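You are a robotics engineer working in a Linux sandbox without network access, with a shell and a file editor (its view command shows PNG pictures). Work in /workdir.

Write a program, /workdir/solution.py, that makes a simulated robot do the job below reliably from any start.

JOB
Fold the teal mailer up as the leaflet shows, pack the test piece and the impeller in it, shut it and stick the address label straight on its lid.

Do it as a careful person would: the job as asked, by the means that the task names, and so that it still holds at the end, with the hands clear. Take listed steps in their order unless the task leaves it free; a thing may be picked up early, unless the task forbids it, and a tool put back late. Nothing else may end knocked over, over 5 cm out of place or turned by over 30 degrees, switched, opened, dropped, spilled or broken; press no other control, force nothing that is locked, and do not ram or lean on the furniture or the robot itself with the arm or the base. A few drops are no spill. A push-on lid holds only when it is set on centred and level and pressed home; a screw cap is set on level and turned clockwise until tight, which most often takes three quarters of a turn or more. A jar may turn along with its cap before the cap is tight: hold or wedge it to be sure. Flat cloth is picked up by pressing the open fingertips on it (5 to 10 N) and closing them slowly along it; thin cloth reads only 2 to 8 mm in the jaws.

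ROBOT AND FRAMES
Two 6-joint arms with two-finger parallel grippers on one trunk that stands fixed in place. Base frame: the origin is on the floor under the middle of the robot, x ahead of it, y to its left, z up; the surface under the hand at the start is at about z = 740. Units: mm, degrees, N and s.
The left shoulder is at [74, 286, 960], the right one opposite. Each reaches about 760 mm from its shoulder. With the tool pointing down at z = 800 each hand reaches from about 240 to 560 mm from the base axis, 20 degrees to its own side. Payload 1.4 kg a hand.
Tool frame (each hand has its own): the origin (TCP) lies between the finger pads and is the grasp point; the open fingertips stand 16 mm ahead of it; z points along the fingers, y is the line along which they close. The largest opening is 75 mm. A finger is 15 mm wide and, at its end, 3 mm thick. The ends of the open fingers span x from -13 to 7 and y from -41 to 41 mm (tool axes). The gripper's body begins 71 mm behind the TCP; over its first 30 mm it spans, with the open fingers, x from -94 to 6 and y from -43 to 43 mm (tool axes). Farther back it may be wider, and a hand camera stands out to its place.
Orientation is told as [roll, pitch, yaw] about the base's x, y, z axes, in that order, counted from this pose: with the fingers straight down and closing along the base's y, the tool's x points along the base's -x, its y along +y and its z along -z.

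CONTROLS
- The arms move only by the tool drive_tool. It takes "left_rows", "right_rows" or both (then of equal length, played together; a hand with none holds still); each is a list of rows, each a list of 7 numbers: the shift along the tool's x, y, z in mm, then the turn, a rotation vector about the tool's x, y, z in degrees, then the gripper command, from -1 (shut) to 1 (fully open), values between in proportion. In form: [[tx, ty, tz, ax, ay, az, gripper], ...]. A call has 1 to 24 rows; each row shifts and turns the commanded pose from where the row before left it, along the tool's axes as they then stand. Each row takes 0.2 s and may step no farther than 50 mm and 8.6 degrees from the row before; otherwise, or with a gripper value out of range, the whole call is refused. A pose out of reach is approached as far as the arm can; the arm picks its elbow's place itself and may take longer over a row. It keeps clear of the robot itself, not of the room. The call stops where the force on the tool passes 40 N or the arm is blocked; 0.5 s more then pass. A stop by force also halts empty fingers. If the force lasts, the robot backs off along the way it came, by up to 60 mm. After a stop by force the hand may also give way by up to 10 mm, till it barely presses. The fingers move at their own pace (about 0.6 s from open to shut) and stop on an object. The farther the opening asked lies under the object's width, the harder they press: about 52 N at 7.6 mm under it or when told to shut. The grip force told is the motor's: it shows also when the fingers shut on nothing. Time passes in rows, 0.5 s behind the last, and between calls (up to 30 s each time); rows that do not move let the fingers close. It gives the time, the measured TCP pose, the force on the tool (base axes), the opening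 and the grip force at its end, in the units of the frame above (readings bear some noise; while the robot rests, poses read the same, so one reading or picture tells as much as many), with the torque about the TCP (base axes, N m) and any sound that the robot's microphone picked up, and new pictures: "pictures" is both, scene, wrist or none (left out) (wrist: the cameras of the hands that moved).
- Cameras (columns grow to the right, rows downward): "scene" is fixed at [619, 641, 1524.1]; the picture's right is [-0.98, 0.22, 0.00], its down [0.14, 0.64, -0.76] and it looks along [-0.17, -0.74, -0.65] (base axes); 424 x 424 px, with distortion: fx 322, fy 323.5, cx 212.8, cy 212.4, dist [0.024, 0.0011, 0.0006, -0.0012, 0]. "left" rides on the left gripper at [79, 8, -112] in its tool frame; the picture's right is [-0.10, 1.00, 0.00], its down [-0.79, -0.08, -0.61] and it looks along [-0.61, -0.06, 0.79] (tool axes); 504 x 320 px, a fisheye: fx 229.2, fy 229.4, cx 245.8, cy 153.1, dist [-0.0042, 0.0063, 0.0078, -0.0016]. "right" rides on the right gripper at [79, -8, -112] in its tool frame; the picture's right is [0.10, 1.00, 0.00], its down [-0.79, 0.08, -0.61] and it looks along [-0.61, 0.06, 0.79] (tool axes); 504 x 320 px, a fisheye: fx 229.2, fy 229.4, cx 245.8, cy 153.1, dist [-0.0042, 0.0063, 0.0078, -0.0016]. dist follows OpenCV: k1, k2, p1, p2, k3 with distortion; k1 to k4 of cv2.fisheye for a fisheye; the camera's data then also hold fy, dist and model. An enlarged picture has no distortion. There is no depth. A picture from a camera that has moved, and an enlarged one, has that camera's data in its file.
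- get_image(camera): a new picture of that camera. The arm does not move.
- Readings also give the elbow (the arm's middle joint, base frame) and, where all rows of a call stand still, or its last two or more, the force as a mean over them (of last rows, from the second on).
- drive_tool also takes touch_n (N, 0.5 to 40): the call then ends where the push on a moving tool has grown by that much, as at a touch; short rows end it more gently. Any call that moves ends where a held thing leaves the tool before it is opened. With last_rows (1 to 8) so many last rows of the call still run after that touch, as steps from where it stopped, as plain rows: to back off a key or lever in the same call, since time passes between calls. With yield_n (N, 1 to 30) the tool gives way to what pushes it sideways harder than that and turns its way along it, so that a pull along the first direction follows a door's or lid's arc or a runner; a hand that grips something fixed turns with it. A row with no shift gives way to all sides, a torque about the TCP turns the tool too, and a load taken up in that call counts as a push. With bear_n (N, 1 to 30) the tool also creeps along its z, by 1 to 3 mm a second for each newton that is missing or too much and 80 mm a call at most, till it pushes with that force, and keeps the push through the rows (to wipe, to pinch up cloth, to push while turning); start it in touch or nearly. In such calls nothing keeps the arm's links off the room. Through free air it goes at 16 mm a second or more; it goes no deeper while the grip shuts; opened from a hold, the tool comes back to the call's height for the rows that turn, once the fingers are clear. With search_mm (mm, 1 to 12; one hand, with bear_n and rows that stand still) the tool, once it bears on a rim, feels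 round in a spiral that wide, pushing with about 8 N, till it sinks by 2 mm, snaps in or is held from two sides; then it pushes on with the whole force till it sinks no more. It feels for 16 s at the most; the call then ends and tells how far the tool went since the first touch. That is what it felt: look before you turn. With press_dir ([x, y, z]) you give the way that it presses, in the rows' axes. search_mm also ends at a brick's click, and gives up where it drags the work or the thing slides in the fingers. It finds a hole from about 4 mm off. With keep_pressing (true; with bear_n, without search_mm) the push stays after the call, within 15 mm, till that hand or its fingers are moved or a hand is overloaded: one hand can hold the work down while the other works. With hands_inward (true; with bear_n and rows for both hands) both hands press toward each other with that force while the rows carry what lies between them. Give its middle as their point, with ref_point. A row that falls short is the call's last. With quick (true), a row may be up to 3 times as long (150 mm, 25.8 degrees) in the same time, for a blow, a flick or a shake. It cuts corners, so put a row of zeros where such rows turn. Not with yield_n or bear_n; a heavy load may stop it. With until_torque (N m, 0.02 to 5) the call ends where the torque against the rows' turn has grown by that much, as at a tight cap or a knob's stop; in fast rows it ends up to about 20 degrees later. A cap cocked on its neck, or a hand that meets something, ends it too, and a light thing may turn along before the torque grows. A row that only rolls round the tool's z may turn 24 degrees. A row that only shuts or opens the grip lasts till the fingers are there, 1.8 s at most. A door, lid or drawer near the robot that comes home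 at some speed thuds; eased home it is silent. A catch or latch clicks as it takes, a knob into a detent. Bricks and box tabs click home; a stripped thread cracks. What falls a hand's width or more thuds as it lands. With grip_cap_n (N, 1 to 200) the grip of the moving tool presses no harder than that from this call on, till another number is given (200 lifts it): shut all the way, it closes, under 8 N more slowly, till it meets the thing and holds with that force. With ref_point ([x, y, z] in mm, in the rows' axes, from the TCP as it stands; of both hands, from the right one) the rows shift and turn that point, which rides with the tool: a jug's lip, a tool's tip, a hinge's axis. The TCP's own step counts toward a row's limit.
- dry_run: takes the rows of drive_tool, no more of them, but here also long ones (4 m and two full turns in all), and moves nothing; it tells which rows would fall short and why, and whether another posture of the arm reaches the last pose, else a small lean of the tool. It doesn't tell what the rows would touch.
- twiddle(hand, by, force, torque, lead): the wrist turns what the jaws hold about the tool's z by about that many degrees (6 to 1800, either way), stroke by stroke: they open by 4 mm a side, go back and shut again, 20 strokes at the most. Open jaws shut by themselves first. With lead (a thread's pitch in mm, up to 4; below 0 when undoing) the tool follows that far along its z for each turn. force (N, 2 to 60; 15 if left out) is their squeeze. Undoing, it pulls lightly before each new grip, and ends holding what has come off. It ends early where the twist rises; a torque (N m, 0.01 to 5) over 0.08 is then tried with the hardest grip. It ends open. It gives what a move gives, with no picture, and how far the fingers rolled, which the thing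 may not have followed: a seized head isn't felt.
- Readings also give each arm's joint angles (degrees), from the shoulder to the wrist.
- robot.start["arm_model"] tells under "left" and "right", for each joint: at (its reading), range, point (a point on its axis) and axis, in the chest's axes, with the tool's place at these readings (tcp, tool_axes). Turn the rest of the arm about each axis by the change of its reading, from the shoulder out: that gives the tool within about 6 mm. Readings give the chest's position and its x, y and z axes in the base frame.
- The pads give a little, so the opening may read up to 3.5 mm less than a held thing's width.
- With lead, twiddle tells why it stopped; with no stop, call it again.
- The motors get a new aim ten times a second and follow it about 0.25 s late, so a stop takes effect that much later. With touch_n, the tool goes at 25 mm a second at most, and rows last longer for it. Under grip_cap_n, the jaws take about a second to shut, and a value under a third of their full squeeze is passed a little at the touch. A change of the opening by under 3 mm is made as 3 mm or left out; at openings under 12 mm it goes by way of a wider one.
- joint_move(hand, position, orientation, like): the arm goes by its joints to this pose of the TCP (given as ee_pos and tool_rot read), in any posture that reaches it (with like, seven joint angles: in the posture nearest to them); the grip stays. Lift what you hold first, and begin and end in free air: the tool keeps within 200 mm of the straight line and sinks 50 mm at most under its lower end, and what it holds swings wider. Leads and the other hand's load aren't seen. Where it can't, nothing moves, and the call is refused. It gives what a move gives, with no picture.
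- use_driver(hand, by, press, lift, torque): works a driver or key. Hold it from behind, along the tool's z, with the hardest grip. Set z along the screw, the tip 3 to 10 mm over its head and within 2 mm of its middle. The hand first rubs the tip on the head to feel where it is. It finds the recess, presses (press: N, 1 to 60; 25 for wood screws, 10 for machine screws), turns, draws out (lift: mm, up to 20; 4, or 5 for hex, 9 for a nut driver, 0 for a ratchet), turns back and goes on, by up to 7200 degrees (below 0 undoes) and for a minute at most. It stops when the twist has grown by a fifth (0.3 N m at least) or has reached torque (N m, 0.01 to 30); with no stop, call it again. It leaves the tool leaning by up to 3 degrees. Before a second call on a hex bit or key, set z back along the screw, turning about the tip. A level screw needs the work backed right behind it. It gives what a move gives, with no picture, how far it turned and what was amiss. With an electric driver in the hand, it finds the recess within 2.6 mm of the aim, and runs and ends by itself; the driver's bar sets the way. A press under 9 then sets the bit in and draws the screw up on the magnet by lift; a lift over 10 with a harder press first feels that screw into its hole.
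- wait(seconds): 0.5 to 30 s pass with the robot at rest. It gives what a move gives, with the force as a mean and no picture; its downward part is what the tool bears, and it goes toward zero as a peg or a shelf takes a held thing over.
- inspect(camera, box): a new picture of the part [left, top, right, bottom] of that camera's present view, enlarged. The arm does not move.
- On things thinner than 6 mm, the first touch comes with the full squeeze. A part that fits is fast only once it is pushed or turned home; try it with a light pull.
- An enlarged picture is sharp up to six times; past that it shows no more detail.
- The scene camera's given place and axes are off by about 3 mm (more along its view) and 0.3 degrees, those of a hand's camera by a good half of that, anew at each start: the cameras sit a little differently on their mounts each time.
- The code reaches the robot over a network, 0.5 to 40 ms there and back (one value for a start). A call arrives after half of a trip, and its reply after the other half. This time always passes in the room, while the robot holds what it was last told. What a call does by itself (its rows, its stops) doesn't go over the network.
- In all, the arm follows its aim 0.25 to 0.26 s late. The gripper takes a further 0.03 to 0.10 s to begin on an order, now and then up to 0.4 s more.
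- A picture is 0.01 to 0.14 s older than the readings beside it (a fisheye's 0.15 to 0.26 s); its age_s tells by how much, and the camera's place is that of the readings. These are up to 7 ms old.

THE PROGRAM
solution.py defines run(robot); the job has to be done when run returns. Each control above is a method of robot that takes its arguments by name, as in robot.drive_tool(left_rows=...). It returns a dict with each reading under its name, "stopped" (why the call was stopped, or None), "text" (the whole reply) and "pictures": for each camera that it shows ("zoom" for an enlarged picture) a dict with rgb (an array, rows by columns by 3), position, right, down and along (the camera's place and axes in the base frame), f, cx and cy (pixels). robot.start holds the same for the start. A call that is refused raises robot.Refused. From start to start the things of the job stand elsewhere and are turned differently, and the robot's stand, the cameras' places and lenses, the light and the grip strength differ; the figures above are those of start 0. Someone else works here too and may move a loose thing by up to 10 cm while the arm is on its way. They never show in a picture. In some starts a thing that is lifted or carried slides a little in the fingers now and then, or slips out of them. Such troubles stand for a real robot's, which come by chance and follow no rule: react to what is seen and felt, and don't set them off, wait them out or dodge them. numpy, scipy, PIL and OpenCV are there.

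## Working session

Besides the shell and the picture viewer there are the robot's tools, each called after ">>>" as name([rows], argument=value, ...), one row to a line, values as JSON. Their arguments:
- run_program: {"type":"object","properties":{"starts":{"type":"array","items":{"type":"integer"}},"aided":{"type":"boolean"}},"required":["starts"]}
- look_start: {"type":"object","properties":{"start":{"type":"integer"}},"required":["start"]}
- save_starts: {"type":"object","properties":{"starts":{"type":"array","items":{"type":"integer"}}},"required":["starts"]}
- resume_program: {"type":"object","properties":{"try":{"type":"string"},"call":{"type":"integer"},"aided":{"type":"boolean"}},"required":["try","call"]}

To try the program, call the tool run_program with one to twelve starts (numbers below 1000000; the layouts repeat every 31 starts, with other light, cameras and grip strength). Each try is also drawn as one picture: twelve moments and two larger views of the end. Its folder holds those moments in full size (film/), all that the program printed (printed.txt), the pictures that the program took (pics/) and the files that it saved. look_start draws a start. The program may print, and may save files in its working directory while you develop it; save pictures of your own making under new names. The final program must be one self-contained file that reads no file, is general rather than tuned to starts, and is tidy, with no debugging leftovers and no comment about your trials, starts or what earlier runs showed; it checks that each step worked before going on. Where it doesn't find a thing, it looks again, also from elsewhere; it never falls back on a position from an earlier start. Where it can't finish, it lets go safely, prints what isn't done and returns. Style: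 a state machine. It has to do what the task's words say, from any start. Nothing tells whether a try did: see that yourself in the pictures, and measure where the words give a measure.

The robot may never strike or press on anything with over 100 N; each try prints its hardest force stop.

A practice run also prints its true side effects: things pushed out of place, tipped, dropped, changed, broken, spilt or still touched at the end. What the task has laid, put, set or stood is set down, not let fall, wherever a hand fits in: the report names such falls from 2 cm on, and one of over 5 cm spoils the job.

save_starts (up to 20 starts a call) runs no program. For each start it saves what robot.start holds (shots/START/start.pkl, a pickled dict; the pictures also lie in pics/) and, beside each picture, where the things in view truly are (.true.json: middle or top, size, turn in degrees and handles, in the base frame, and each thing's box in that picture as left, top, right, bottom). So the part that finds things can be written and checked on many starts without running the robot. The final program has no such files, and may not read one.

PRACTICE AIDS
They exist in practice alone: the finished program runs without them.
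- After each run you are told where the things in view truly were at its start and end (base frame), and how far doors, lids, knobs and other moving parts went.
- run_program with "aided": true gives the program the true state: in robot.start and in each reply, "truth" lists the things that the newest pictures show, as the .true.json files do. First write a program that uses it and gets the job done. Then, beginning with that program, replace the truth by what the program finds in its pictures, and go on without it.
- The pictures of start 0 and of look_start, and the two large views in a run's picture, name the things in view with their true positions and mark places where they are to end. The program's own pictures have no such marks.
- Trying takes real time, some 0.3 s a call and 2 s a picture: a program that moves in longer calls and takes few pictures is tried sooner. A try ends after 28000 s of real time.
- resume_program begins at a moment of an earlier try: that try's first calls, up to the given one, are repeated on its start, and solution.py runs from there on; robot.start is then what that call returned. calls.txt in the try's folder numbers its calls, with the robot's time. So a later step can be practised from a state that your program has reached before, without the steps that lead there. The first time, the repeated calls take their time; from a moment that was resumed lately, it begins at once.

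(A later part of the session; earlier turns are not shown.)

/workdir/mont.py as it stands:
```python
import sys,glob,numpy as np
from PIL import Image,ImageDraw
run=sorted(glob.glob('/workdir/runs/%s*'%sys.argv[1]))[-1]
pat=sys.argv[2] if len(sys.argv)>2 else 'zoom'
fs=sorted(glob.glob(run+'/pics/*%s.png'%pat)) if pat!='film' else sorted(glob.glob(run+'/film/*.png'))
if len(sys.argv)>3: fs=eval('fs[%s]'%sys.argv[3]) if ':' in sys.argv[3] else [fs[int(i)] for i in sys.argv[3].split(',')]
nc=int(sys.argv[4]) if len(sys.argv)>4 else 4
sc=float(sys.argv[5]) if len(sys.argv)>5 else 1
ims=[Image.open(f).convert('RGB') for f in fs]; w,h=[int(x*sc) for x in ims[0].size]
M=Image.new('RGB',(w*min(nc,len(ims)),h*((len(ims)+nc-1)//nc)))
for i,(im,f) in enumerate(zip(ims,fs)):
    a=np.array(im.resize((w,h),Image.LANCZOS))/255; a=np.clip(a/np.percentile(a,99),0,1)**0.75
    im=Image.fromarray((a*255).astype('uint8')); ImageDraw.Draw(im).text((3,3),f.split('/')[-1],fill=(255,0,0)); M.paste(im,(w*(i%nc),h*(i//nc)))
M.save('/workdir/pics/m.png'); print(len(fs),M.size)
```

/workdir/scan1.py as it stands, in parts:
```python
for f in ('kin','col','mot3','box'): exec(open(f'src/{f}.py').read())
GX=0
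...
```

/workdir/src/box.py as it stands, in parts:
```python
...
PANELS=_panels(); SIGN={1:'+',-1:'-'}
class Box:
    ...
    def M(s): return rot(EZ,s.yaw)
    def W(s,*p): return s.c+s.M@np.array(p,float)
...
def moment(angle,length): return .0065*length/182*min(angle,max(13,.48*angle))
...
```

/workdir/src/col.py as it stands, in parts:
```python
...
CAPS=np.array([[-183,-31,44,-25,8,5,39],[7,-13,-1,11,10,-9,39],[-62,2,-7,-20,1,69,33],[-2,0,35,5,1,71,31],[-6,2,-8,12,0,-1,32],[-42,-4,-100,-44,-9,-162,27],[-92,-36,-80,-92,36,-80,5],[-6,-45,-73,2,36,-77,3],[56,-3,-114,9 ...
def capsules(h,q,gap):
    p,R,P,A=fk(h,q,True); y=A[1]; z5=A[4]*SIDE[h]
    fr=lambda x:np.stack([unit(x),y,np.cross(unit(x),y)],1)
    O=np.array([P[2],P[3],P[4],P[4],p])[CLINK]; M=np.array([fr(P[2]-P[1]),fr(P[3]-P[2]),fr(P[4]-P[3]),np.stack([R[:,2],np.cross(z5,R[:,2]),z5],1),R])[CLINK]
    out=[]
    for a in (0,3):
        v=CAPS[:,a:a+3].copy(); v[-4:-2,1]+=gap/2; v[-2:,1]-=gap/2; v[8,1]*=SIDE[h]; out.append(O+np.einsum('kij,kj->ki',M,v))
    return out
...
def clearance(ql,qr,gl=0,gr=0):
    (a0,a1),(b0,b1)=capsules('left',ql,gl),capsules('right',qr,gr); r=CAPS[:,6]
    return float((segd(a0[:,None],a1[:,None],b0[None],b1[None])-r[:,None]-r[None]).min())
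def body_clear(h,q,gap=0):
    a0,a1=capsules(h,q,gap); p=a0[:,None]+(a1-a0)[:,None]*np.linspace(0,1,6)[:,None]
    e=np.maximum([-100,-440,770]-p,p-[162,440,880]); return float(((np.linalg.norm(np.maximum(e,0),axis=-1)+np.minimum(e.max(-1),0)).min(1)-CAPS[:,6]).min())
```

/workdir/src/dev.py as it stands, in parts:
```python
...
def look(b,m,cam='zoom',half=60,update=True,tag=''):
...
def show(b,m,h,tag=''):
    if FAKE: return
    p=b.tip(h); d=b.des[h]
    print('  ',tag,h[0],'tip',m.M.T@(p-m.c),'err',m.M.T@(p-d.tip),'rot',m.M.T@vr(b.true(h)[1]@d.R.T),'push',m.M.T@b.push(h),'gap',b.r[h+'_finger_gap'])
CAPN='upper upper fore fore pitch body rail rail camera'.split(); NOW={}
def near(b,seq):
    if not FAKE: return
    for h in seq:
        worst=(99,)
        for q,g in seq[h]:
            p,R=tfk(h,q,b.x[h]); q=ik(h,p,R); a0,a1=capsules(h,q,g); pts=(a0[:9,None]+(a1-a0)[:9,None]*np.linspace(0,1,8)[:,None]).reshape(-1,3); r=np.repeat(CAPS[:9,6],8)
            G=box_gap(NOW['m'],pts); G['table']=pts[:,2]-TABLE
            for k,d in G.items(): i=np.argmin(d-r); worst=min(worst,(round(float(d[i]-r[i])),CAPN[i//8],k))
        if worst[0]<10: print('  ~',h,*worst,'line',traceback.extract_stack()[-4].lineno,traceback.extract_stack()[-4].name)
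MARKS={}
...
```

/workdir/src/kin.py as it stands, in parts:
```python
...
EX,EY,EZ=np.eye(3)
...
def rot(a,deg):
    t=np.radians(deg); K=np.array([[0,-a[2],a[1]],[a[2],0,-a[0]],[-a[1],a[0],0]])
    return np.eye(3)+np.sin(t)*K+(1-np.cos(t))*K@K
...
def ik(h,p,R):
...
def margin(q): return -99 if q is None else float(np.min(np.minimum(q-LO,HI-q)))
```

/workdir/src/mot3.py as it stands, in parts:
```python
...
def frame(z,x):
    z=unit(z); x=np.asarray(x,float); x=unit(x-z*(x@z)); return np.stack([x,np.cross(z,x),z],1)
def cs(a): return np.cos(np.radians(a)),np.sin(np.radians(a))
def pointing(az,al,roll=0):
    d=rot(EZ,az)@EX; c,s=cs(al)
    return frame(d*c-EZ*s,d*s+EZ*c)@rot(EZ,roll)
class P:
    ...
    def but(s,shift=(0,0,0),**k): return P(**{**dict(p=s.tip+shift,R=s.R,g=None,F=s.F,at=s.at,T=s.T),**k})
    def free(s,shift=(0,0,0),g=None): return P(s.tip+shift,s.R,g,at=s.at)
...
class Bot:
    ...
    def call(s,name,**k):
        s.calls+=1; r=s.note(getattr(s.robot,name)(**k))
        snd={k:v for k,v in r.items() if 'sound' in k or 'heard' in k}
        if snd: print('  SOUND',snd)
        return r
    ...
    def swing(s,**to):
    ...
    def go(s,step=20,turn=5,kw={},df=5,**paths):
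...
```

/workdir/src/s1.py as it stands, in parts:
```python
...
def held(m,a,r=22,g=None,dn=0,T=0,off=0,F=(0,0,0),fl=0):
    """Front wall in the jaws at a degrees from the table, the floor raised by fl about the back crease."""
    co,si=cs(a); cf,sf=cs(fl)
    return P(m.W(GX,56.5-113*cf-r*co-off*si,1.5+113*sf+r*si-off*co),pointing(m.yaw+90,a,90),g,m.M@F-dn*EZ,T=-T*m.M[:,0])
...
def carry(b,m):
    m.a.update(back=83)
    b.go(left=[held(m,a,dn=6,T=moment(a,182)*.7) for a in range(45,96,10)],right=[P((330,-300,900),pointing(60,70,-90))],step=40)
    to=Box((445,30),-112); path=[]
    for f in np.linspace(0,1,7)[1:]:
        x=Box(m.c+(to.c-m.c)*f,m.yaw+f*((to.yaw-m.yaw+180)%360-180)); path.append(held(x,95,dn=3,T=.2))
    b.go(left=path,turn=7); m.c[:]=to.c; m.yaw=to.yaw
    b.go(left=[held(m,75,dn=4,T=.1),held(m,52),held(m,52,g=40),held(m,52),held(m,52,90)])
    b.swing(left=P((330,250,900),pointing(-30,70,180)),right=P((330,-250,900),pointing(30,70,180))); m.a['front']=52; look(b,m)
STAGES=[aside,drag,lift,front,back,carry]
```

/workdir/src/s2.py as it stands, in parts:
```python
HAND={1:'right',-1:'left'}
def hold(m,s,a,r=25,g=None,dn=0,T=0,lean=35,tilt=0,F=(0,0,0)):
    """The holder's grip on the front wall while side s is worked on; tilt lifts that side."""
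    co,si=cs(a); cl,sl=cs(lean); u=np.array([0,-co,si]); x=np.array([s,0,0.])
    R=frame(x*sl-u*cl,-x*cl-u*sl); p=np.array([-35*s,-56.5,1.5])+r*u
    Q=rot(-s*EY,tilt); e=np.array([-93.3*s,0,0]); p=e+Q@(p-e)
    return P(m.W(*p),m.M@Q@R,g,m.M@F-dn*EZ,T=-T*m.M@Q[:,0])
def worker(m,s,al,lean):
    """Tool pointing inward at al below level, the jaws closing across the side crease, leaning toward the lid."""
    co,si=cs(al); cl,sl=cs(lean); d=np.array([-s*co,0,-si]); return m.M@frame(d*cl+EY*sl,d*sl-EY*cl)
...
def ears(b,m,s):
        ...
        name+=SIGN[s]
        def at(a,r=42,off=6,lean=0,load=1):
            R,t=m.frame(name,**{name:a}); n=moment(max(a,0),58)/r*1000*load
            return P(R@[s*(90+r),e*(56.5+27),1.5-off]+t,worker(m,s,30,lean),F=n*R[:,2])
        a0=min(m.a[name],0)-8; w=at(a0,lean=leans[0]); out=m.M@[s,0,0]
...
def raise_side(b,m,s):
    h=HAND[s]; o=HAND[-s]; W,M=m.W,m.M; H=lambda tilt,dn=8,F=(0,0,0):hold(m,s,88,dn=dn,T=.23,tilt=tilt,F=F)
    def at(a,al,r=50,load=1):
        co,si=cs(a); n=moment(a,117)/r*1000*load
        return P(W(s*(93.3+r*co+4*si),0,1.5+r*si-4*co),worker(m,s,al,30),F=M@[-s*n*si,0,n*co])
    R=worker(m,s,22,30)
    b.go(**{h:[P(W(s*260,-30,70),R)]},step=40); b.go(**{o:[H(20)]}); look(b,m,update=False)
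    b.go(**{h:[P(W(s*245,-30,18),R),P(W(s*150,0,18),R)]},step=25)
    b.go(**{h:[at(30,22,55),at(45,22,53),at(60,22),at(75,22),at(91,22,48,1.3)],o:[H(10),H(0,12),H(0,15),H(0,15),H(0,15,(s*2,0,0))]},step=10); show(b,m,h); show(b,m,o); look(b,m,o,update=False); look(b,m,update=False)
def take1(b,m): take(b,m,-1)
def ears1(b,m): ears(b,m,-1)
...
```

View /workdir/start0/pics/000_scene.png

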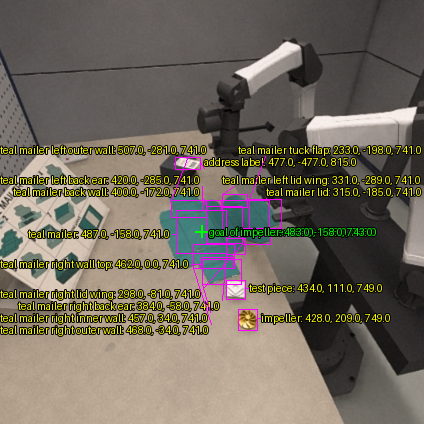

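```bash
cd /workdir && python3 - <<'E'
s=open('src/s1.py').read()
s=s.replace("""    to=Box((445,30),-112); path=[]
""","""    b.call('wait',seconds=1); b.go(left=[held(m,62,dn=3,T=.05)])
    to=Box((445,30),-112); path=[]
""").replace("path.append(held(x,95,dn=3,T=.2))","path.append(held(x,62,dn=3,T=.05))").replace("held(m,75,dn=4,T=.1),held(m,52),","held(m,52),")
open('src/s1.py','w').write(s)
s=open('src/s2.py').read()
s=s.replace("def at(a,r=42,off=6,lean=0,load=1):","def at(a,r=44,off=6,lean=0,load=1):").replace("e*(56.5+27)","e*(56.5+15)")
s=s.replace("tilt=0,F=(0,0,0)):","tilt=0,F=(0,0,0),up=0):").replace("p=e+Q@(p-e)\n","p=e+Q@(p-e)+up*EZ\n")
s=s.replace("H=lambda tilt,dn=8,F=(0,0,0):hold(m,s,88,dn=dn,T=.23,tilt=tilt,F=F)","H=lambda tilt,dn=0,F=(0,0,0),up=0:hold(m,s,88,dn=dn,T=.2,tilt=tilt,F=F,up=up)")
s=s.replace("b.go(**{o:[H(20)]})","b.go(**{o:[H(0,2),H(0,up=8),H(15,up=8)]})").replace("o:[H(10),H(0,12),","o:[H(5,up=4),H(0,8),")
s=s.replace("def take1(","""def roll(b,m,s):
    h=HAND[s]; o=HAND[-s]; W,M=m.W,m.M; H=lambda dn,f=0:hold(m,s,88,dn=dn,T=.2,F=(s*f,0,0))
    low=np.sign(worker(m,s,22,30)[2,1])*-1
    def at(al,gap,z,f=4.5,dn=0,x=95): return P(W(s*x,0,z),worker(m,s,al,30),gap,M@[-s*f,0,-dn],at=(1,low*gap/2,16))
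    b.go(**{h:[at(22,0,45)],o:[H(12,3)]})
    b.go(**{h:[at(22,g,44) for g in (12,24,36,48,48)]},df=50); show(b,m,h); look(b,m,o,update=False)
    b.go(**{h:[at(45,48,42,5,1),at(60,48,42,4,3)]},turn=7); show(b,m,h); look(b,m,o,update=False)
    b.go(**{h:[at(90,48,40,2,4)]},turn=7); show(b,m,h); look(b,m,o,update=False)
    b.go(**{h:[at(90,42,32,1,4),at(90,36,25,0,4)],o:[H(8)]}); show(b,m,h); look(b,m,o,update=False)
    b.go(**{h:[at(90,24,25,0,3),at(90,16,25,0,2),at(90,10,25,0,0)]}); w=at(90,10,25,0,0); b.go(**{h:[w.but(g=0),w.but(),w.but()]}); show(b,m,h); look(b,m,o,update=False)
    b.go(**{h:[w.but(g=30),w.but(),w.free(-w.R[:,2]*70)]}); look(b,m,o); look(b,m)
def roll1(b,m): roll(b,m,-1)
def take1(""").replace("raise1]","raise1,roll1]")
open('src/s2.py','w').write(s)
E
python3 dv.py s1,s2 032:back
```

```text
resume runs/032_start22 call 38
  ~ left -6 camera wing+ line 331 carry
== mark carry call 45
== mark take1 call 49
  ~ left 1 camera fear- line 360 ears
  ~ left -2 body bear- line 360 ears
  ~ left -1 body bear- line 361 ears
== mark ears1 call 57
  ~ left 7 rail table line 370 raise_side
  ~ right -3 rail fear+ line 371 raise_side
== mark raise1 call 61
  ~ right 2 rail fear+ line 376 roll
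  ~ right 8 rail fear+ line 380 roll
== mark roll1 call 69
robot time 64
```

>>> resume_program(try="runs/032_start22", call=38, aided=true)

```text
start 22: the program ran to its end; ended at 159 s after 46 calls; force stops 0; side effects: sp box front is still touched; sp box left inner is still touched; picture: runs/034_start22/film.png
truly, at the start (base frame, mm): teal mailer middle [433.0, -12.0, 741.0], turned -180.0 degrees; test piece middle [264.0, 212.0, 749.0], turned 80.0 degrees; teal mailer inside top [433.0, -16.0, 743.0], turned -180.0 degrees; impeller middle [492.0, 318.0, 749.0], turned -51.0 degrees; address label middle [363.0, -390.0, 815.0], turned -90.0 degrees; teal mailer right lid wing middle [328.0, -187.0, 741.0], turned to 0.0 degrees (shut 90.0, open 0.0); teal mailer lid middle [433.0, -187.0, 741.0], turned to -0.0 degrees (shut 90.0, open 0.0); teal mailer right back ear middle [318.0, -99.0, 741.0], turned to 0.0 degrees (shut 90.0, open 0.0); teal mailer back wall middle [433.0, -100.0, 741.0], turned to -0.0 degrees (shut 90.0, open 0.0); teal mailer tuck flap middle [433.0, -269.0, 741.0], turned to -0.0 degrees (shut 90.0, open 0.0); teal mailer right outer wall middle [308.0, -12.0, 741.0], turned to -0.0 degrees (shut 90.0, open 0.0); teal mailer left lid wing middle [538.0, -187.0, 741.0], turned to 0.0 degrees (shut 90.0, open 0.0); teal mailer right front ear middle [318.0, 74.0, 741.0], turned to -0.0 degrees (shut 90.0, open 0.0); label feeder middle [401.0, -390.0, 777.0], turned -90.0 degrees; teal mailer right wall top middle [273.0, -12.0, 741.0], turned to 0.0 degrees (shut 90.0, open 0.0); teal mailer right inner wall middle [239.0, -12.0, 741.0], turned to 0.0 degrees (shut 90.0, open 0.0)
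truly, at the end (base frame, mm): teal mailer middle [389.0, -14.0, 741.0], turned -93.0 degrees; test piece middle [425.0, 478.0, 749.0], turned -169.0 degrees; teal mailer inside top [393.0, -14.0, 743.0], turned -93.0 degrees; impeller middle [518.0, 448.0, 749.0], turned 10.0 degrees; teal mailer left inner wall middle [393.0, 67.0, 836.0], turned to 1.0 degrees (shut 90.0, open 0.0); teal mailer front wall middle [333.0, -11.0, 773.0], turned to 91.0 degrees (shut 90.0, open 0.0); teal mailer left wall top middle [394.0, 86.0, 807.0], turned to 40.2 degrees (shut 90.0, open 0.0); teal mailer right front ear middle [327.0, -126.0, 772.0], turned to -0.2 degrees (shut 90.0, open 0.0); teal mailer left front ear middle [362.0, 78.0, 771.0], turned to 89.1 degrees (shut 90.0, open 0.0); teal mailer left outer wall middle [394.0, 84.0, 773.0], turned to 82.3 degrees (shut 90.0, open 0.0); teal mailer right outer wall middle [382.0, -138.0, 742.0], turned to 0.6 degrees (shut 90.0, open 0.0); teal mailer left back ear middle [440.0, 75.0, 780.0], turned to 87.5 degrees (shut 90.0, open 0.0); teal mailer right wall top middle [380.0, -173.0, 742.0], turned to 1.2 degrees (shut 90.0, open 0.0); teal mailer back wall middle [459.0, -17.0, 770.0], turned to 64.3 degrees (shut 90.0, open 0.0); teal mailer left lid wing middle [502.0, 86.0, 848.0], turned to -1.4 degrees (shut 90.0, open 0.0); teal mailer right back ear middle [454.0, -132.0, 768.0], turned to -3.9 degrees (shut 90.0, open 0.0)
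truly, parts that move: teal mailer right lid wing turns from 90 (shut) to 0 (open) degrees: 0 at the start, 0 to 0.5 on the way, 0.4 at the end; teal mailer lid turns from 90 (shut) to 0 (open) degrees: -0 at the start, -0.3 to -0 on the way, -0.1 at the end; teal mailer right back ear turns from 90 (shut) to 0 (open) degrees: 0 at the start, -4 to 0 on the way, -3.9 at the end; teal mailer back wall turns from 90 (shut) to 0 (open) degrees: -0 at the start, -0 to 83 on the way, 64.3 at the end; teal mailer tuck flap turns from 90 (shut) to 0 (open) degrees: -0 at the start, -0 to -0 on the way, 0 at the end; teal mailer right outer wall turns from 90 (shut) to 0 (open) degrees: -0 at the start, -0 to 2.6 on the way, 0.6 at the end; teal mailer left lid wing turns from 90 (shut) to 0 (open) degrees: 0 at the start, -1.5 to 0.1 on the way, -1.4 at the end; teal mailer right front ear turns from 90 (shut) to 0 (open) degrees: -0 at the start, -0.3 to -0 on the way, -0.2 at the end
 l tip [-54.8  42.7  25.1] err [0.1 9.2 2.7] rot [1.6 0.4 1.1] push [-0.3  0.6  0.6] gap 0.0
  t=124 box [394.0, 1.0, 741.0] -89.0 tilt 0 front=89 back=67 outer+=1 bear-=156
    l tip [-59.5 -31.5  19.9] err [-4.6 -1.9  2.8] rot [-2.3 -0.4  1.2] push [ 5.1 -3.2 -2.5] gap 0.0
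  t=135 box [394.0, -1.0, 741.0] -90.0 tilt 0 front=89 back=67 bear+=-4 outer+=1 fear-=146 bear-=106
  t=137 box [394.0, -2.0, 741.0] -90.0 tilt 0 front=89 back=62 outer+=1 fear-=82 bear-=88 wing-=-2
== mark ears1 call 62
  t=142 box [394.0, -6.0, 777.0] -91.0 tilt 14 front=89 back=63 bear+=-4 outer+=3 top+=8 inner+=3 fear-=82
    l tip [-91.3  -8.   52.3] err [ 5.1 -8.   2.7] rot [-0.2 -0.8 -1.9] push [ 3.2  0.4 -0.5] gap 0.0
    r tip [ 38.4 -66.5  24.6] err [ 3.4 -9.1 -1.9] rot [-3.1 -0.1 -0.3] push [ -3.6   0.4 -18.6] gap 2.0
  t=147 box [387.0, -9.0, 741.0] -91.0 tilt 0 front=90 back=63 outer+=1 top+=1 fear-=90 bear-=90 outer-=90 wing-=-1
  t=147 box [387.0, -9.0, 741.0] -91.0 tilt 0 front=90 back=63 outer+=1 top+=1 fear-=90 bear-=90 outer-=90 wing-=-1
== mark raise1 call 69
    l tip [-107.8   -2.3   26.7] err [-12.8  -2.3 -17.3] rot [-3.4  2.4  3.6] push [8.  0.4 1.6] gap 47.2
  t=149 box [388.0, -11.0, 742.0] -92.0 tilt 0 front=91 back=63 outer+=1 top+=1 fear-=99 bear-=91 outer-=91 top-=7 wing-=-1
    l tip [-118.4   18.8   49.5] err [-23.4  18.8   7.5] rot [2.8 2.2 4.7] push [ 13.5   5.6 -16.5] gap 47.2
  t=151 box [391.0, -16.0, 741.0] -95.0 tilt 0 front=91 back=63 outer+=1 top+=1 fear-=116 bear-=97 outer-=91 top-=48 wing-=-1
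    l tip [-118.9   29.9   74.9] err [-23.9  29.9  34.9] rot [7.6 3.8 4.5] push [  6.9  -0.2 -10.9] gap 46.8
  t=153 box [391.0, -16.0, 741.0] -95.0 tilt 0 front=90 back=63 outer+=1 top+=1 fear-=115 bear-=100 outer-=91 top-=60 wing-=-1
    l tip [-105.3   29.2   67.6] err [-10.3  29.2  42.6] rot [7.8 2.4 2.7] push [  4.3   4.7 -18.5] gap 35.2
  t=154 box [391.0, -16.0, 741.0] -95.0 tilt 0 front=90 back=63 outer+=1 top+=1 fear-=110 bear-=101 outer-=91 top-=68 wing-=-1
    l tip [-76.3  33.6  70.6] err [18.7 33.6 45.6] rot [ 8.3 -4.3  0.3] push [  2.4   4.5 -14.1] gap 0.0
  t=157 box [391.0, -16.0, 741.0] -95.0 tilt 0 front=90 back=63 outer+=1 fear-=90 bear-=100 outer-=90 top-=68 wing-=-1
  t=159 box [389.0, -14.0, 741.0] -93.0 tilt 0 front=91 back=64 top+=1 fear-=89 bear-=88 outer-=82 top-=40 inner-=1 wing-=-1
  t=159 box [389.0, -14.0, 741.0] -93.0 tilt 0 front=91 back=64 top+=1 fear-=89 bear-=88 outer-=82 top-=40 inner-=1 wing-=-1
== mark roll1 call 84
```

```bash
cd /workdir && head -12 runs/034_start22/printed.txt; ls runs/034_start22/pics; python3 mont.py 034 right : 3 0.9
```

```text
  t=103 box [436.0, 37.0, 741.0] -112.0 tilt 0 front=50 bear+=-4
== mark carry call 46
    r tip [ 33.7 -72.7  20.2] err [-1.3 -0.1 -0.5] rot [-0.1  0.   0. ] push [ 0.2 -0.1  0.3] gap 2.0
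    r tip [ 30.6 -63.8  25.8] err [-4.4 -6.4 -0.7] rot [-1.2  0.6  1.2] push [ 2.6 -1.  -8.5] gap 2.0
  t=113 box [395.0, 3.0, 742.0] -89.0 tilt 0 front=89 back=77 bear+=-4 outer+=1
== mark take1 call 51
    l tip [-54.8  42.7  25.1] err [0.1 9.2 2.7] rot [1.6 0.4 1.1] push [-0.3  0.6  0.6] gap 0.0
  t=124 box [394.0, 1.0, 741.0] -89.0 tilt 0 front=89 back=67 outer+=1 bear-=156
    l tip [-59.5 -31.5  19.9] err [-4.6 -1.9  2.8] rot [-2.3 -0.4  1.2] push [ 5.1 -3.2 -2.5] gap 0.0
  t=135 box [394.0, -1.0, 741.0] -90.0 tilt 0 front=89 back=67 bear+=-4 outer+=1 fear-=146 bear-=106
  t=137 box [394.0, -2.0, 741.0] -90.0 tilt 0 front=89 back=62 outer+=1 fear-=82 bear-=88 wing-=-2
== mark ears1 call 62
056_zoom.json
056_zoom.png
067_zoom.json
067_zoom.png
073_right.json
073_right.png
078_right.json
078_right.png
084_right.json
084_right.png
086_right.json
086_right.png
090_zoom.json
090_zoom.png
093_right.json
093_right.png
094_zoom.json
094_zoom.png
098_right.json
098_right.png
100_right.json
100_right.png
102_right.json
102_right.png
104_right.json
104_right.png
108_right.json
108_right.png
110_right.json
110_right.png
111_zoom.json
111_zoom.png
11 (1359, 1152)
```

View /workdir/pics/m.png

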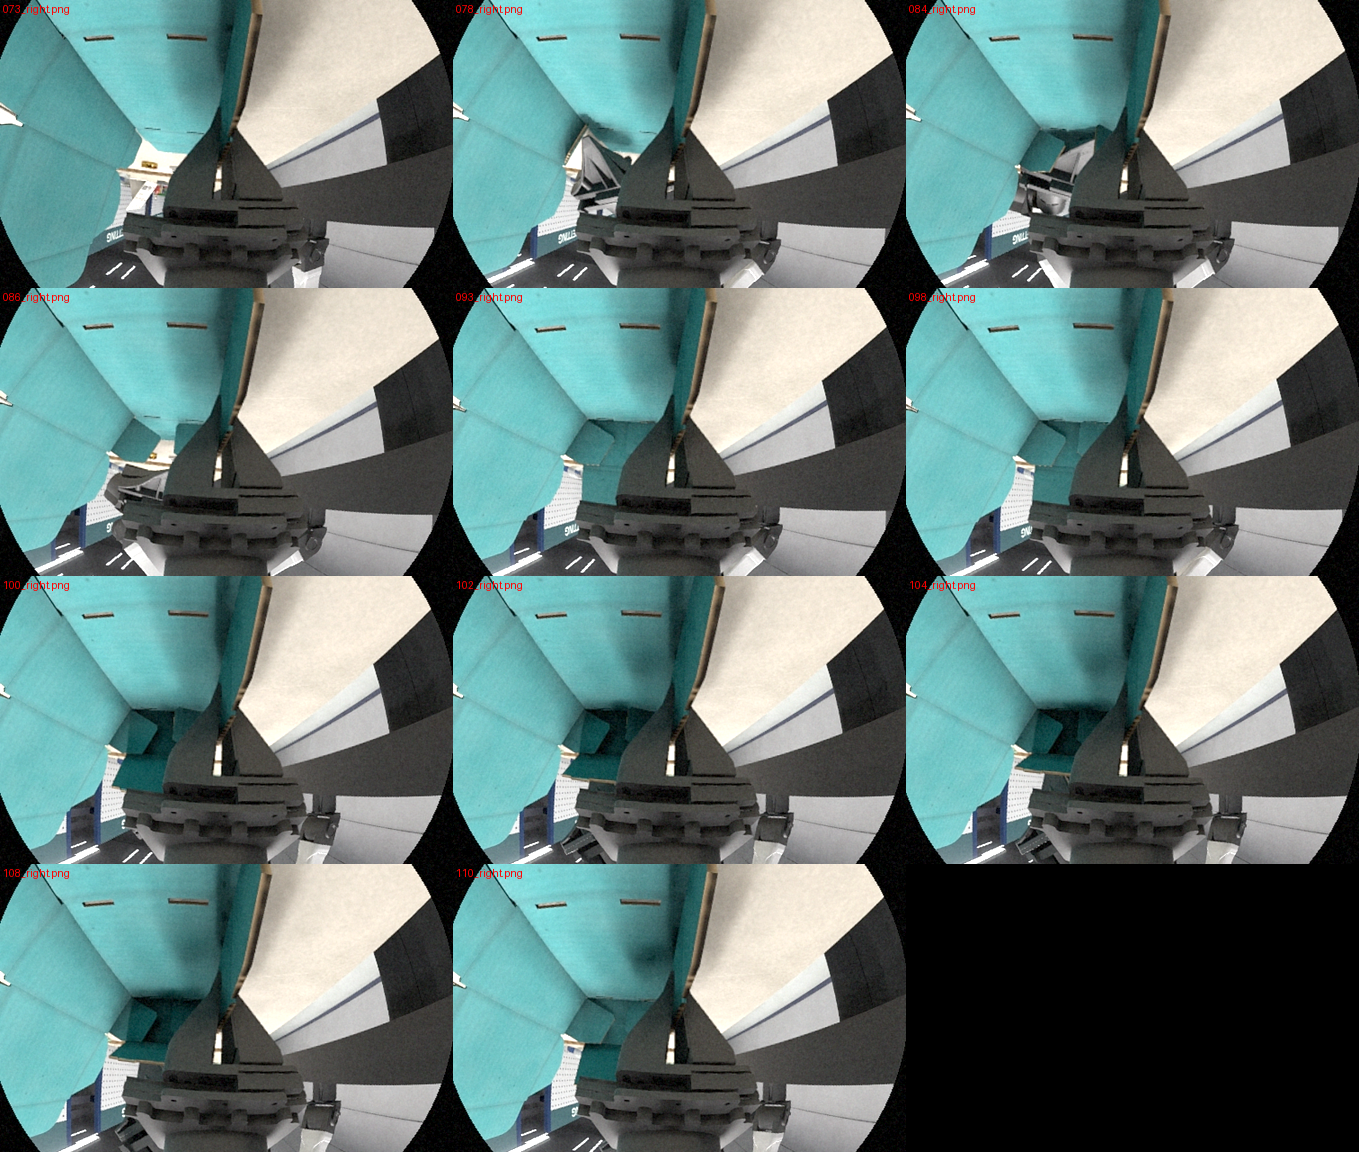

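```bash
cd /workdir && python3 - <<'E'
s=open('src/dev.py').read()
s=s.replace("CAPN='upper upper fore fore pitch body rail rail camera'.split()","CAPN='upper upper fore fore pitch body rail rail camera fing edge fing edge'.split()")
s=s.replace("pts=(a0[:9,None]+(a1-a0)[:9,None]*np.linspace(0,1,8)[:,None]).reshape(-1,3); r=np.repeat(CAPS[:9,6],8)","a0[9:]+=.55*(a1-a0)[9:]; pts=(a0[:,None]+(a1-a0)[:,None]*np.linspace(0,1,8)[:,None]).reshape(-1,3); r=np.repeat(CAPS[:,6],8)")
s=s.replace("""        worst=(99,)
""","""        worst={}
""").replace("worst=min(worst,(round(float(d[i]-r[i])),CAPN[i//8],k))","worst[k]=min(worst.get(k,(99,)),(round(float(d[i]-r[i])),CAPN[i//8]))")
s=s.replace("if worst[0]<10: print('  ~',h,*worst,'line',traceback.extract_stack()[-4].lineno,traceback.extract_stack()[-4].name)","""bad=[f'{k}:{v[1]}{v[0]:+d}' for k,v in worst.items() if v[0]<10]; f=traceback.extract_stack()[-4]
        if bad: print('  ~',h,*bad,'|',f.name,f.line[:60])""")
open('src/dev.py','w').write(s)
E
python3 dv.py s1,s2 032:back
```

```text
resume runs/032_start22 call 38
  ~ left front:edge-4 table:edge+2 | carry b.go(left=[held(m,a,dn=6,T=moment(a,182)*.7) for a in range(
  ~ left front:edge-4 | carry b.call('wait',seconds=1); b.go(left=[held(m,62,dn=3,T=.05)])
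  ~ left front:edge+7 back:fing+7 wing+:camera-6 | carry b.go(left=path,turn=7); m.c[:]=to.c; m.yaw=to.yaw
  ~ left front:fing-4 | carry b.go(left=[held(m,52),held(m,52,g=40),held(m,52),held(m,52,9
== mark carry call 45
  ~ right front:fing+4 | take b.swing(**{h:w.free(out*85,36)}); b.go(**{h:[w.free(out*40),
  ~ right front:edge-4 fear+:fing-4 table:fing-3 | take b.go(**{h:[hold(m,s,x,dn=12,T=.0065*(x-a)) for x in np.linsp
  ~ right front:edge+0 fear+:fing+1 | take to=Box((400,0),-90); b.go(**{h:[hold(to,s,88,dn=3,T=.23),hol
== mark take1 call 49
  ~ left back:edge+7 fear-:camera+1 bear-:edge-2 wing-:edge+2 | ears b.go(**{h:path},step=14,turn=7); show(b,m,h); b.call('wait',
  ~ left bear-:edge-4 wing-:edge+2 | ears w=at(120,lean=leans[1],load=0); b.go(**{h:[w,P(W(s*105,e*10,
  ~ left floor:edge+8 back:edge-4 lid:rail+1 bear-:edge-4 outer-:edge+8 wing-:upper-1 table:rail+9 | ears b.go(**{h:path},step=14,turn=7); show(b,m,h); b.call('wait',
  ~ left floor:edge+6 back:edge-4 bear-:edge-4 outer-:edge+6 wing-:edge+7 table:rail+8 | ears w=at(120,lean=leans[1],load=0); b.go(**{h:[w,P(W(s*105,e*10,
== mark ears1 call 57
  ~ right front:fing-3 fear+:fing+3 | raise_side b.go(**{h:[P(W(s*260,-30,70),R)]},step=40); b.go(**{o:[H(0,2
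  ~ left inner-:rail+9 table:rail+7 | raise_side b.go(**{h:[P(W(s*245,-30,18),R),P(W(s*150,0,18),R)]},step=25
  ~ right front:fing-3 fear+:rail-3 table:fing+9 | raise_side b.go(**{h:[at(30,22,55),at(45,22,53),at(60,22),at(75,22),at(
== mark raise1 call 61
  ~ right front:rail+7 fear+:rail+2 | roll b.go(**{h:[at(22,0,45)],o:[H(12,3)]})
  ~ left front:fing+3 fear-:fing+6 | roll b.go(**{h:[at(90,42,32,1,4),at(90,36,25,0,4)],o:[H(8)]}); sh
  ~ right front:edge+6 fear+:rail+8 | roll b.go(**{h:[at(90,42,32,1,4),at(90,36,25,0,4)],o:[H(8)]}); sh
== mark roll1 call 69
robot time 64
```

```bash
cd /workdir && cat > plan.py <<'E'
"""offline search of tool orientations along a path of fingertip places"""
import numpy as np,itertools,sys
g={}; exec(''.join(open(f'src/{f}.py').read() for f in ['kin','col','mot3','box','cache','dev','s1','s2']),g); globals().update(g)
def panels(m):
    out={}
    for k,(_,_,_,poly) in PANELS.items():
        R,t=m.frame(k); A=cv2.convexHull(np.array(poly,'f4'))[:,0]; E=np.roll(A,-1,0)-A; N=np.stack([E[:,1],-E[:,0]],1); N/=np.linalg.norm(N,axis=1)[:,None]
        out[k]=(R,t,N,np.sum(A*N,1))
    return out
F8=np.linspace(0,1,10)[:,None]
def score(h,w,pan,other=None,gap=0,touch=(),why=False,skip=()):
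    q=ik(h,w.p,w.R); mg=margin(q)
    if mg<3: return (-50,'joint') if why else -50
    a0,a1=capsules(h,q,gap); a0[9:]+=.3*(a1-a0)[9:]
    pts=(a0[:,None]+(a1-a0)[:,None]*F8).reshape(-1,3); r=np.repeat(CAPS[:,6],10)
    slack=np.ones(len(r)); fin=np.linalg.norm(pts-w.tip,axis=1); slack=np.clip(75/np.maximum(fin,1),1,3)
    res={'joint':mg*2,'body':body_clear(h,q,gap)}
    for k,(R,t,N,c) in list(pan.items())+[('table',(None,)*4)]:
        if k in skip: continue
        if R is None: d=pts[:,2]-TABLE-r
        else:
            p=(pts-t)@R; d=np.hypot(np.maximum((p[:,:2]@N.T-c).max(1),0),p[:,2]-1.5)-1.5-r
        d=d*slack*(2 if k in touch else 1); i=np.argmin(d); res[k+':'+CAPN[i//10]]=d[i]
    if other is not None:
        qo,go=other; res['arm']=clearance(*((q,qo,gap,go) if h=='left' else (qo,q,go,gap)))
    return sorted((round(float(v)),k) for k,v in res.items())[:3] if why else min(res.values())
def search(h,way,azs,als,rolls,top=4,cap=40):
    """way: list of (label, make(R)->P, box, other, gap, touch)"""
    G=list(itertools.product(azs,als,rolls)); Rs=[pointing(*x) for x in G]; S=[]
    for lab,mk,m,other,gap,touch in way:
        pan=panels(m); s=np.array([score(h,mk(R),pan,other,gap,touch) for R in Rs]); S.append(s)
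        print(lab,' | '.join(f'{G[i]} {s[i]:.0f}' for i in np.argsort(-s)[:top]))
    S=np.array(S); c=S.min(0)
    for i in np.argsort(-c)[:top]: print('const',G[i],S[:,i].round())
    return G,S
def copybox(m,**a):
    x=Box(m.c,m.yaw); x.a=dict(m.a); x.a.update(a); return x
E
cat > /tmp/p1.py <<'E'
exec(open('plan.py').read())
m=Box((400,0),-90); m.a.update(front=88,back=83); s=-1; h='left'; w=hold(m,s,88); other=(ik('right',w.p,w.R),3)
name=sys.argv[1]; e=1 if name=='bear-' else -1
if len(sys.argv)>2: m.a[sys.argv[2]]=86
way=[]
for a in (0,50,100,150):
    x=copybox(m,**{name:a}); R,t=x.frame(name); p=R@[s*(90+44),e*(56.5+18),-4.5]+t
    way.append((a,(lambda p:lambda R:P(p,R))(p),x,other,0,(name,)))
G,S=search(h,way,range(-150,-9,15),range(15,76,10),range(0,360,22),5)
E
(python3 /tmp/p1.py bear- > /tmp/o1 & python3 /tmp/p1.py fear- bear- >/tmp/o2; wait); cat /tmp/o1 /tmp/o2
```

```text
0 (-45, 35, 132) 30 | (-45, 35, 110) 28 | (-45, 45, 132) 27 | (-60, 35, 132) 26 | (-30, 45, 132) 24
50 (-90, 45, 88) 32 | (-75, 55, 220) 31 | (-90, 35, 88) 31 | (-105, 35, 88) 31 | (-75, 35, 88) 31
100 (-60, 55, 66) 32 | (-60, 35, 88) 29 | (-45, 55, 88) 28 | (-60, 45, 88) 27 | (-60, 65, 44) 26
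150 (-75, 35, 220) 21 | (-45, 55, 66) 19 | (-75, 45, 220) 18 | (-30, 35, 132) 17 | (-75, 35, 198) 16
const (-75, 35, 220) [24. 19. 18. 21.]
const (-75, 45, 220) [17. 25. 18. 18.]
const (-15, 45, 132) [11. 12. 12. 11.]
const (-75, 55, 220) [10. 31. 20. 10.]
const (-30, 35, 132) [13. 14.  9. 17.]
0 (-75, 45, 110) 48 | (-60, 65, 132) 44 | (-75, 55, 110) 44 | (-75, 35, 110) 42 | (-60, 65, 110) 42
50 (-45, 55, 110) 46 | (-45, 45, 110) 45 | (-60, 45, 110) 43 | (-60, 35, 110) 42 | (-45, 35, 110) 41
100 (-60, 55, 66) 29 | (-75, 65, 22) 27 | (-75, 55, 66) 27 | (-60, 45, 88) 27 | (-45, 45, 88) 26
150 (-90, 45, 154) 15 | (-90, 35, 154) 15 | (-90, 55, 176) 8 | (-90, 55, 22) 7 | (-90, 55, 0) 5
const (-90, 35, 198) [9. 9. 4. 3.]
const (-90, 25, 132) [ 4.  5.  3. -1.]
const (-75, 25, 132) [ 4.  5.  6. -2.]
const (-75, 55, 66) [16. 28. 27. -2.]
const (-75, 25, 88) [16. 17. 18. -2.]
```

```bash
cd /workdir && sed -i 's/range(-150,-9,15),range(15,76,10),range(0,360,22)/range(-120,-44,10),range(25,66,10),range(80,281,15)/' /tmp/p1.py && (python3 /tmp/p1.py bear- fear- > /tmp/o1 & python3 /tmp/p1.py fear- >/tmp/o2; wait); cat /tmp/o1 /tmp/o2;  (python3 /tmp/p1.py bear- > /tmp/o1 & python3 /tmp/p1.py fear- bear- >/tmp/o2; wait); cat /tmp/o1 /tmp/o2
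```

```text
0 (-50, 35, 125) 32 | (-70, 35, 230) 26 | (-50, 35, 110) 25 | (-60, 35, 125) 23 | (-50, 45, 125) 23
50 (-90, 35, 95) 37 | (-80, 35, 95) 37 | (-100, 35, 95) 33 | (-90, 45, 95) 31 | (-70, 35, 110) 30
100 (-70, 45, 80) 26 | (-70, 25, 95) 25 | (-80, 35, 80) 23 | (-70, 35, 80) 23 | (-90, 35, 80) 22
150 (-80, 35, 230) 19 | (-70, 55, 230) 18 | (-80, 45, 230) 18 | (-80, 25, 230) 14 | (-70, 35, 230) 14
const (-70, 55, 230) [14. 15. 16. 18.]
const (-80, 45, 215) [10. 19.  7. 12.]
const (-70, 45, 230) [18. 21.  7. 13.]
const (-60, 45, 230) [ 8. 13. 16.  7.]
const (-70, 35, 215) [13. 15.  6. 11.]
0 (-80, 45, 110) 48 | (-70, 55, 125) 46 | (-70, 55, 110) 46 | (-60, 65, 125) 45 | (-80, 35, 110) 42
50 (-50, 45, 110) 46 | (-50, 55, 95) 44 | (-60, 55, 95) 44 | (-60, 45, 110) 43 | (-50, 35, 110) 43
100 (-50, 35, 95) 32 | (-60, 35, 95) 32 | (-50, 35, 110) 30 | (-60, 35, 125) 29 | (-60, 45, 95) 29
150 (-90, 35, 155) 15 | (-90, 45, 155) 15 | (-90, 55, 185) 13 | (-100, 55, 185) 10 | (-80, 25, 125) 9
const (-80, 25, 125) [12. 13. 14.  9.]
const (-80, 45, 80) [26. 27.  8.  5.]
const (-80, 35, 125) [37. 23. 11.  5.]
const (-80, 35, 80) [17. 19.  6.  5.]
const (-70, 25, 80) [8. 9. 7. 5.]
0 (-50, 35, 125) 32 | (-70, 35, 230) 26 | (-50, 35, 110) 25 | (-60, 35, 125) 23 | (-50, 45, 125) 23
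50 (-90, 35, 95) 37 | (-80, 35, 95) 37 | (-100, 35, 95) 33 | (-50, 55, 230) 33 | (-90, 45, 95) 31
100 (-50, 55, 80) 30 | (-60, 45, 80) 29 | (-70, 45, 80) 28 | (-60, 55, 80) 28 | (-60, 35, 95) 27
150 (-70, 45, 230) 24 | (-70, 45, 215) 22 | (-70, 45, 200) 19 | (-70, 35, 230) 19 | (-80, 35, 230) 19
const (-70, 55, 230) [14. 26. 17. 18.]
const (-70, 45, 230) [18. 24. 14. 24.]
const (-50, 25, 95) [19. 24. 18. 14.]
const (-80, 35, 215) [15. 14. 23. 13.]
const (-70, 35, 215) [13. 15. 12. 18.]
0 (-80, 45, 110) 48 | (-70, 55, 125) 46 | (-70, 55, 110) 46 | (-60, 65, 125) 45 | (-80, 35, 110) 42
50 (-50, 45, 110) 46 | (-50, 55, 95) 44 | (-60, 55, 95) 44 | (-60, 45, 110) 43 | (-50, 35, 110) 43
100 (-50, 35, 95) 32 | (-50, 45, 95) 28 | (-50, 45, 80) 28 | (-60, 45, 80) 28 | (-60, 35, 95) 28
150 (-90, 35, 155) 15 | (-90, 45, 155) 15 | (-90, 55, 185) 13 | (-100, 55, 185) 10 | (-80, 55, 185) 8
const (-80, 35, 170) [10. 11.  5.  4.]
const (-90, 35, 170) [10. 11.  6.  4.]
const (-80, 35, 140) [15. 15.  3.  4.]
const (-100, 35, 200) [ 9. 12. 10.  2.]
const (-90, 35, 200) [13. 11.  5.  1.]
```

```bash
cd /workdir && cat > src/s2.py <<'E'
HAND={1:'right',-1:'left'}
def aimed(m,s,az,al,roll): return pointing(m.yaw+90+s*az,al,-s*roll)
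def hold(m,s,a,r=25,g=None,dn=0,T=0,lean=32,tilt=0,F=(0,0,0),up=0):
    """The holder's grip on the front wall while side s is worked on; tilt lifts that side."""
    co,si=cs(a); cl,sl=cs(lean); u=np.array([0,-co,si]); x=np.array([s,0,0.])
    R=frame(x*sl-u*cl,-x*cl-u*sl); p=np.array([-38*s,-56.5,1.5])+r*u
    Q=rot(-s*EY,tilt); e=np.array([-93.3*s,0,0]); p=e+Q@(p-e)+up*EZ
    return P(m.W(*p),m.M@Q@R,g,m.M@F-dn*EZ,T=-T*m.M@Q[:,0])
def worker(m,s,al,lean):
    """Tool pointing inward at al below level, the jaws closing across the side crease, leaning toward the lid."""
    co,si=cs(al); cl,sl=cs(lean); d=np.array([-s*co,0,-si]); return m.M@frame(d*cl+EY*sl,d*sl-EY*cl)
def take(b,m,s):
    h=HAND[-s]; a=m.a['front']; w=hold(m,s,a,28); out=-w.R[:,2]
    b.swing(**{h:w.free(out*85,36)}); b.go(**{h:[w.free(out*40),w,w.but(g=0),w,w]}); show(b,m,h)
    b.go(**{h:[hold(m,s,x,28,dn=12,T=.0065*(x-a)) for x in np.linspace(a,84,5)[1:]]}); m.a['front']=84; look(b,m,h,update=False)
    to=Box((400,0),-90); b.go(**{h:[hold(to,s,84,28,dn=3,T=.2),hold(to,s,84,28,dn=12,T=.2)]}); m.c[:]=to.c; m.yaw=to.yaw; show(b,m,h); look(b,m,h)
def ears(b,m,s):
    h=HAND[s]; W=m.W
    for name,e,turns in (('fear',-1,((70,45,110),(90,40,150))),('bear',1,((70,45,230),(70,45,230)))):
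        name+=SIGN[s]
        def at(a,r=44,off=5,load=1):
            R,t=m.frame(name,**{name:a}); n=moment(max(a,0),58)/r*850*load
            return P(R@[s*(90+r),e*(56.5+18),1.5-off]+t,aimed(m,s,*[np.interp(a,(70,140),x) for x in zip(*turns)]),F=n*R[:,2])
        w=at(min(m.a[name],0)-12); out=-w.R[:,2]
        b.swing(**{h:w.free(out*60,0)})
        b.go(**{h:[w]+[at(a) for a in range(20,141,20)]},step=14,turn=7); show(b,m,h); b.call('wait',seconds=2); look(b,m,HAND[-s],update=False)
        w=at(105,load=0); m.a[name]=82; b.go(**{h:[w,at(70,load=0),at(70,load=0).free(-w.R[:,2]*70)]})
    look(b,m,HAND[-s])
def raise_side(b,m,s):
    h=HAND[s]; o=HAND[-s]; W,M=m.W,m.M; H=lambda tilt,dn=0,f=0,up=0,a=83:hold(m,s,a,28,dn=dn,T=.18,tilt=tilt,F=(s*f,0,0),up=up)
    def at(a,r,load=1):
        co,si=cs(a); n=moment(a,117)/r*1000*load
        return P(W(s*(93.3+r*co+3*si),0,1.5+r*si-3*co),worker(m,s,22,30),F=M@[-s*n*si,0,n*co])
    R=worker(m,s,22,30)
    b.swing(**{h:P(W(s*265,-30,70),R)}); b.go(**{o:[H(0,2),H(0,up=8),H(12,up=8)]})
    b.go(**{h:[P(W(s*245,-20,22),R),P(W(s*185,0,22),R)]},step=25)
    b.go(**{h:[at(25,85),at(40,82),at(55,82),at(70,84),at(88,88)],o:[H(3,up=3),H(0,8),H(0,12),H(0,12,1),H(0,12,2,a=89)]},step=12); show(b,m,h); show(b,m,o); look(b,m,o)
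def roll(b,m,s):
    h=HAND[s]; o=HAND[-s]; W,M=m.W,m.M; H=lambda dn,f=0:hold(m,s,89,28,dn=dn,T=.2,F=(s*f,0,0))
    up=np.sign(worker(m,s,22,30)[2,1])
    def at(al,gap,z,f=4.5,dn=0,x=96,tip=-1): return P(W(s*x,0,z),worker(m,s,al,30),gap,M@[-s*f,0,-dn],at=(1,tip*up*gap/2,16))
    b.go(**{h:[at(22,g,90,2,x=97,tip=1) for g in (12,24,36,48,48)]},df=50); show(b,m,h); look(b,m,o,update=False)
    b.go(**{h:[at(22,48,47,4),at(35,48,46,4.5,1),at(60,48,44,4,2)]},turn=7); show(b,m,h); look(b,m,o,update=False)
    b.go(**{h:[at(90,48,40,2,3)]},turn=7); show(b,m,h); look(b,m,o,update=False)
    b.go(**{h:[at(90,42,32,1,3),at(90,36,25,0,3)],o:[H(8)]}); show(b,m,h); look(b,m,o,update=False)
    b.go(**{h:[at(90,24,25,0,3),at(90,16,25,0,2),at(90,10,25,0,0)]}); w=at(90,10,25,0,0); b.go(**{h:[w.but(g=0),w.but(),w.but()]}); show(b,m,h); look(b,m,o,update=False)
    b.go(**{h:[w.but(g=30),w.but(),w.free(-w.R[:,2]*70)]}); look(b,m,o); look(b,m)
def roll1(b,m): roll(b,m,-1)
def take1(b,m): take(b,m,-1)
def ears1(b,m): ears(b,m,-1)
def raise1(b,m): raise_side(b,m,-1)
STAGES+=[take1,ears1,raise1,roll1]
E
python3 - <<'E'
s=open('/workdir/src/dev.py').read()
s=s.replace("if v[0]<10]","if v[0]<10 and not(k=='front' and v[1] in('fing','edge'))]")
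open('/workdir/src/dev.py','w').write(s)
s=open('/workdir/src/s1.py').read()
s=s.replace("b.go(left=path,turn=7); m.c[:]=to.c; m.yaw=to.yaw","m.c[:]=to.c; m.yaw=to.yaw; m.a['front']=52; b.go(left=path,turn=7); look(b,m,'left',update=False)").replace("held(m,52,90)])","held(m,52,90)]); look(b,m,'left',update=False)")
open('/workdir/src/s1.py','w').write(s)
E
python3 dv.py s1,s2 032:back
```

```text
resume runs/032_start22 call 38
  ~ left table:edge+2 | carry b.go(left=[held(m,a,dn=6,T=moment(a,182)*.7) for a in range(
  ~ left fear-:edge-3 | carry m.c[:]=to.c; m.yaw=to.yaw; m.a['front']=52; b.go(left=path,t
== mark carry call 45
  ~ right fear+:fing-4 table:fing+2 | take b.go(**{h:[hold(m,s,x,28,dn=12,T=.0065*(x-a)) for x in np.li
  ~ right fear+:fing+3 | take to=Box((400,0),-90); b.go(**{h:[hold(to,s,84,28,dn=3,T=.2),h
== mark take1 call 49
  ~ left fear-:fing+3 wing-:edge-3 | ears b.go(**{h:[w]+[at(a) for a in range(20,141,20)]},step=14,tur
  ~ left fear-:fing-4 wing-:edge-3 | ears w=at(105,load=0); m.a[name]=82; b.go(**{h:[w,at(70,load=0),a
  ~ left fear-:edge+6 bear-:fing+8 | ears b.go(**{h:[w]+[at(a) for a in range(20,141,20)]},step=14,tur
  ~ left fear-:edge+4 bear-:fing-3 | ears w=at(105,load=0); m.a[name]=82; b.go(**{h:[w,at(70,load=0),a
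== mark ears1 call 57
  ~ right fear+:fing+7 | raise_side b.swing(**{h:P(W(s*265,-30,70),R)}); b.go(**{o:[H(0,2),H(0,u
  ~ right fear+:fing+4 | raise_side b.go(**{h:[at(25,85),at(40,82),at(55,82),at(70,84),at(88,88)
== mark raise1 call 61
  ~ left fear-:fing-2 | roll b.go(**{h:[at(90,48,40,2,3)]},turn=7); show(b,m,h); look(b,m
  ~ right fear+:fing+3 | roll b.go(**{h:[at(90,42,32,1,3),at(90,36,25,0,3)],o:[H(8)]}); sh
  ~ left fear-:fing+5 | roll b.go(**{h:[at(90,24,25,0,3),at(90,16,25,0,2),at(90,10,25,0,0
  ~ left fear-:fing+1 | roll b.go(**{h:[at(90,24,25,0,3),at(90,16,25,0,2),at(90,10,25,0,0
== mark roll1 call 68
robot time 68
```

```bash
cd /workdir && sed -i 's/((70,45,110),(90,40,150))/((70,45,110),(58,36,110),(82,36,148))/; s/((70,45,230),(70,45,230))/[(70,45,230)]*3/; s/np.interp(a,(70,140),x)/np.interp(a,(0,95,140),x)/' src/s2.py && python3 dv.py s1,s2 032:back | grep -A5 "mark take1"
```

```text
== mark take1 call 49
  ~ left fear-:fing+3 | ears b.go(**{h:[w]+[at(a) for a in range(20,141,20)]},step=14,tur
  ~ left fear-:fing-4 | ears w=at(105,load=0); m.a[name]=82; b.go(**{h:[w,at(70,load=0),a
  ~ left fear-:edge+6 bear-:fing+8 | ears b.go(**{h:[w]+[at(a) for a in range(20,141,20)]},step=14,tur
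  ~ left fear-:edge+4 bear-:fing-3 | ears w=at(105,load=0); m.a[name]=82; b.go(**{h:[w,at(70,load=0),a
== mark ears1 call 57
```

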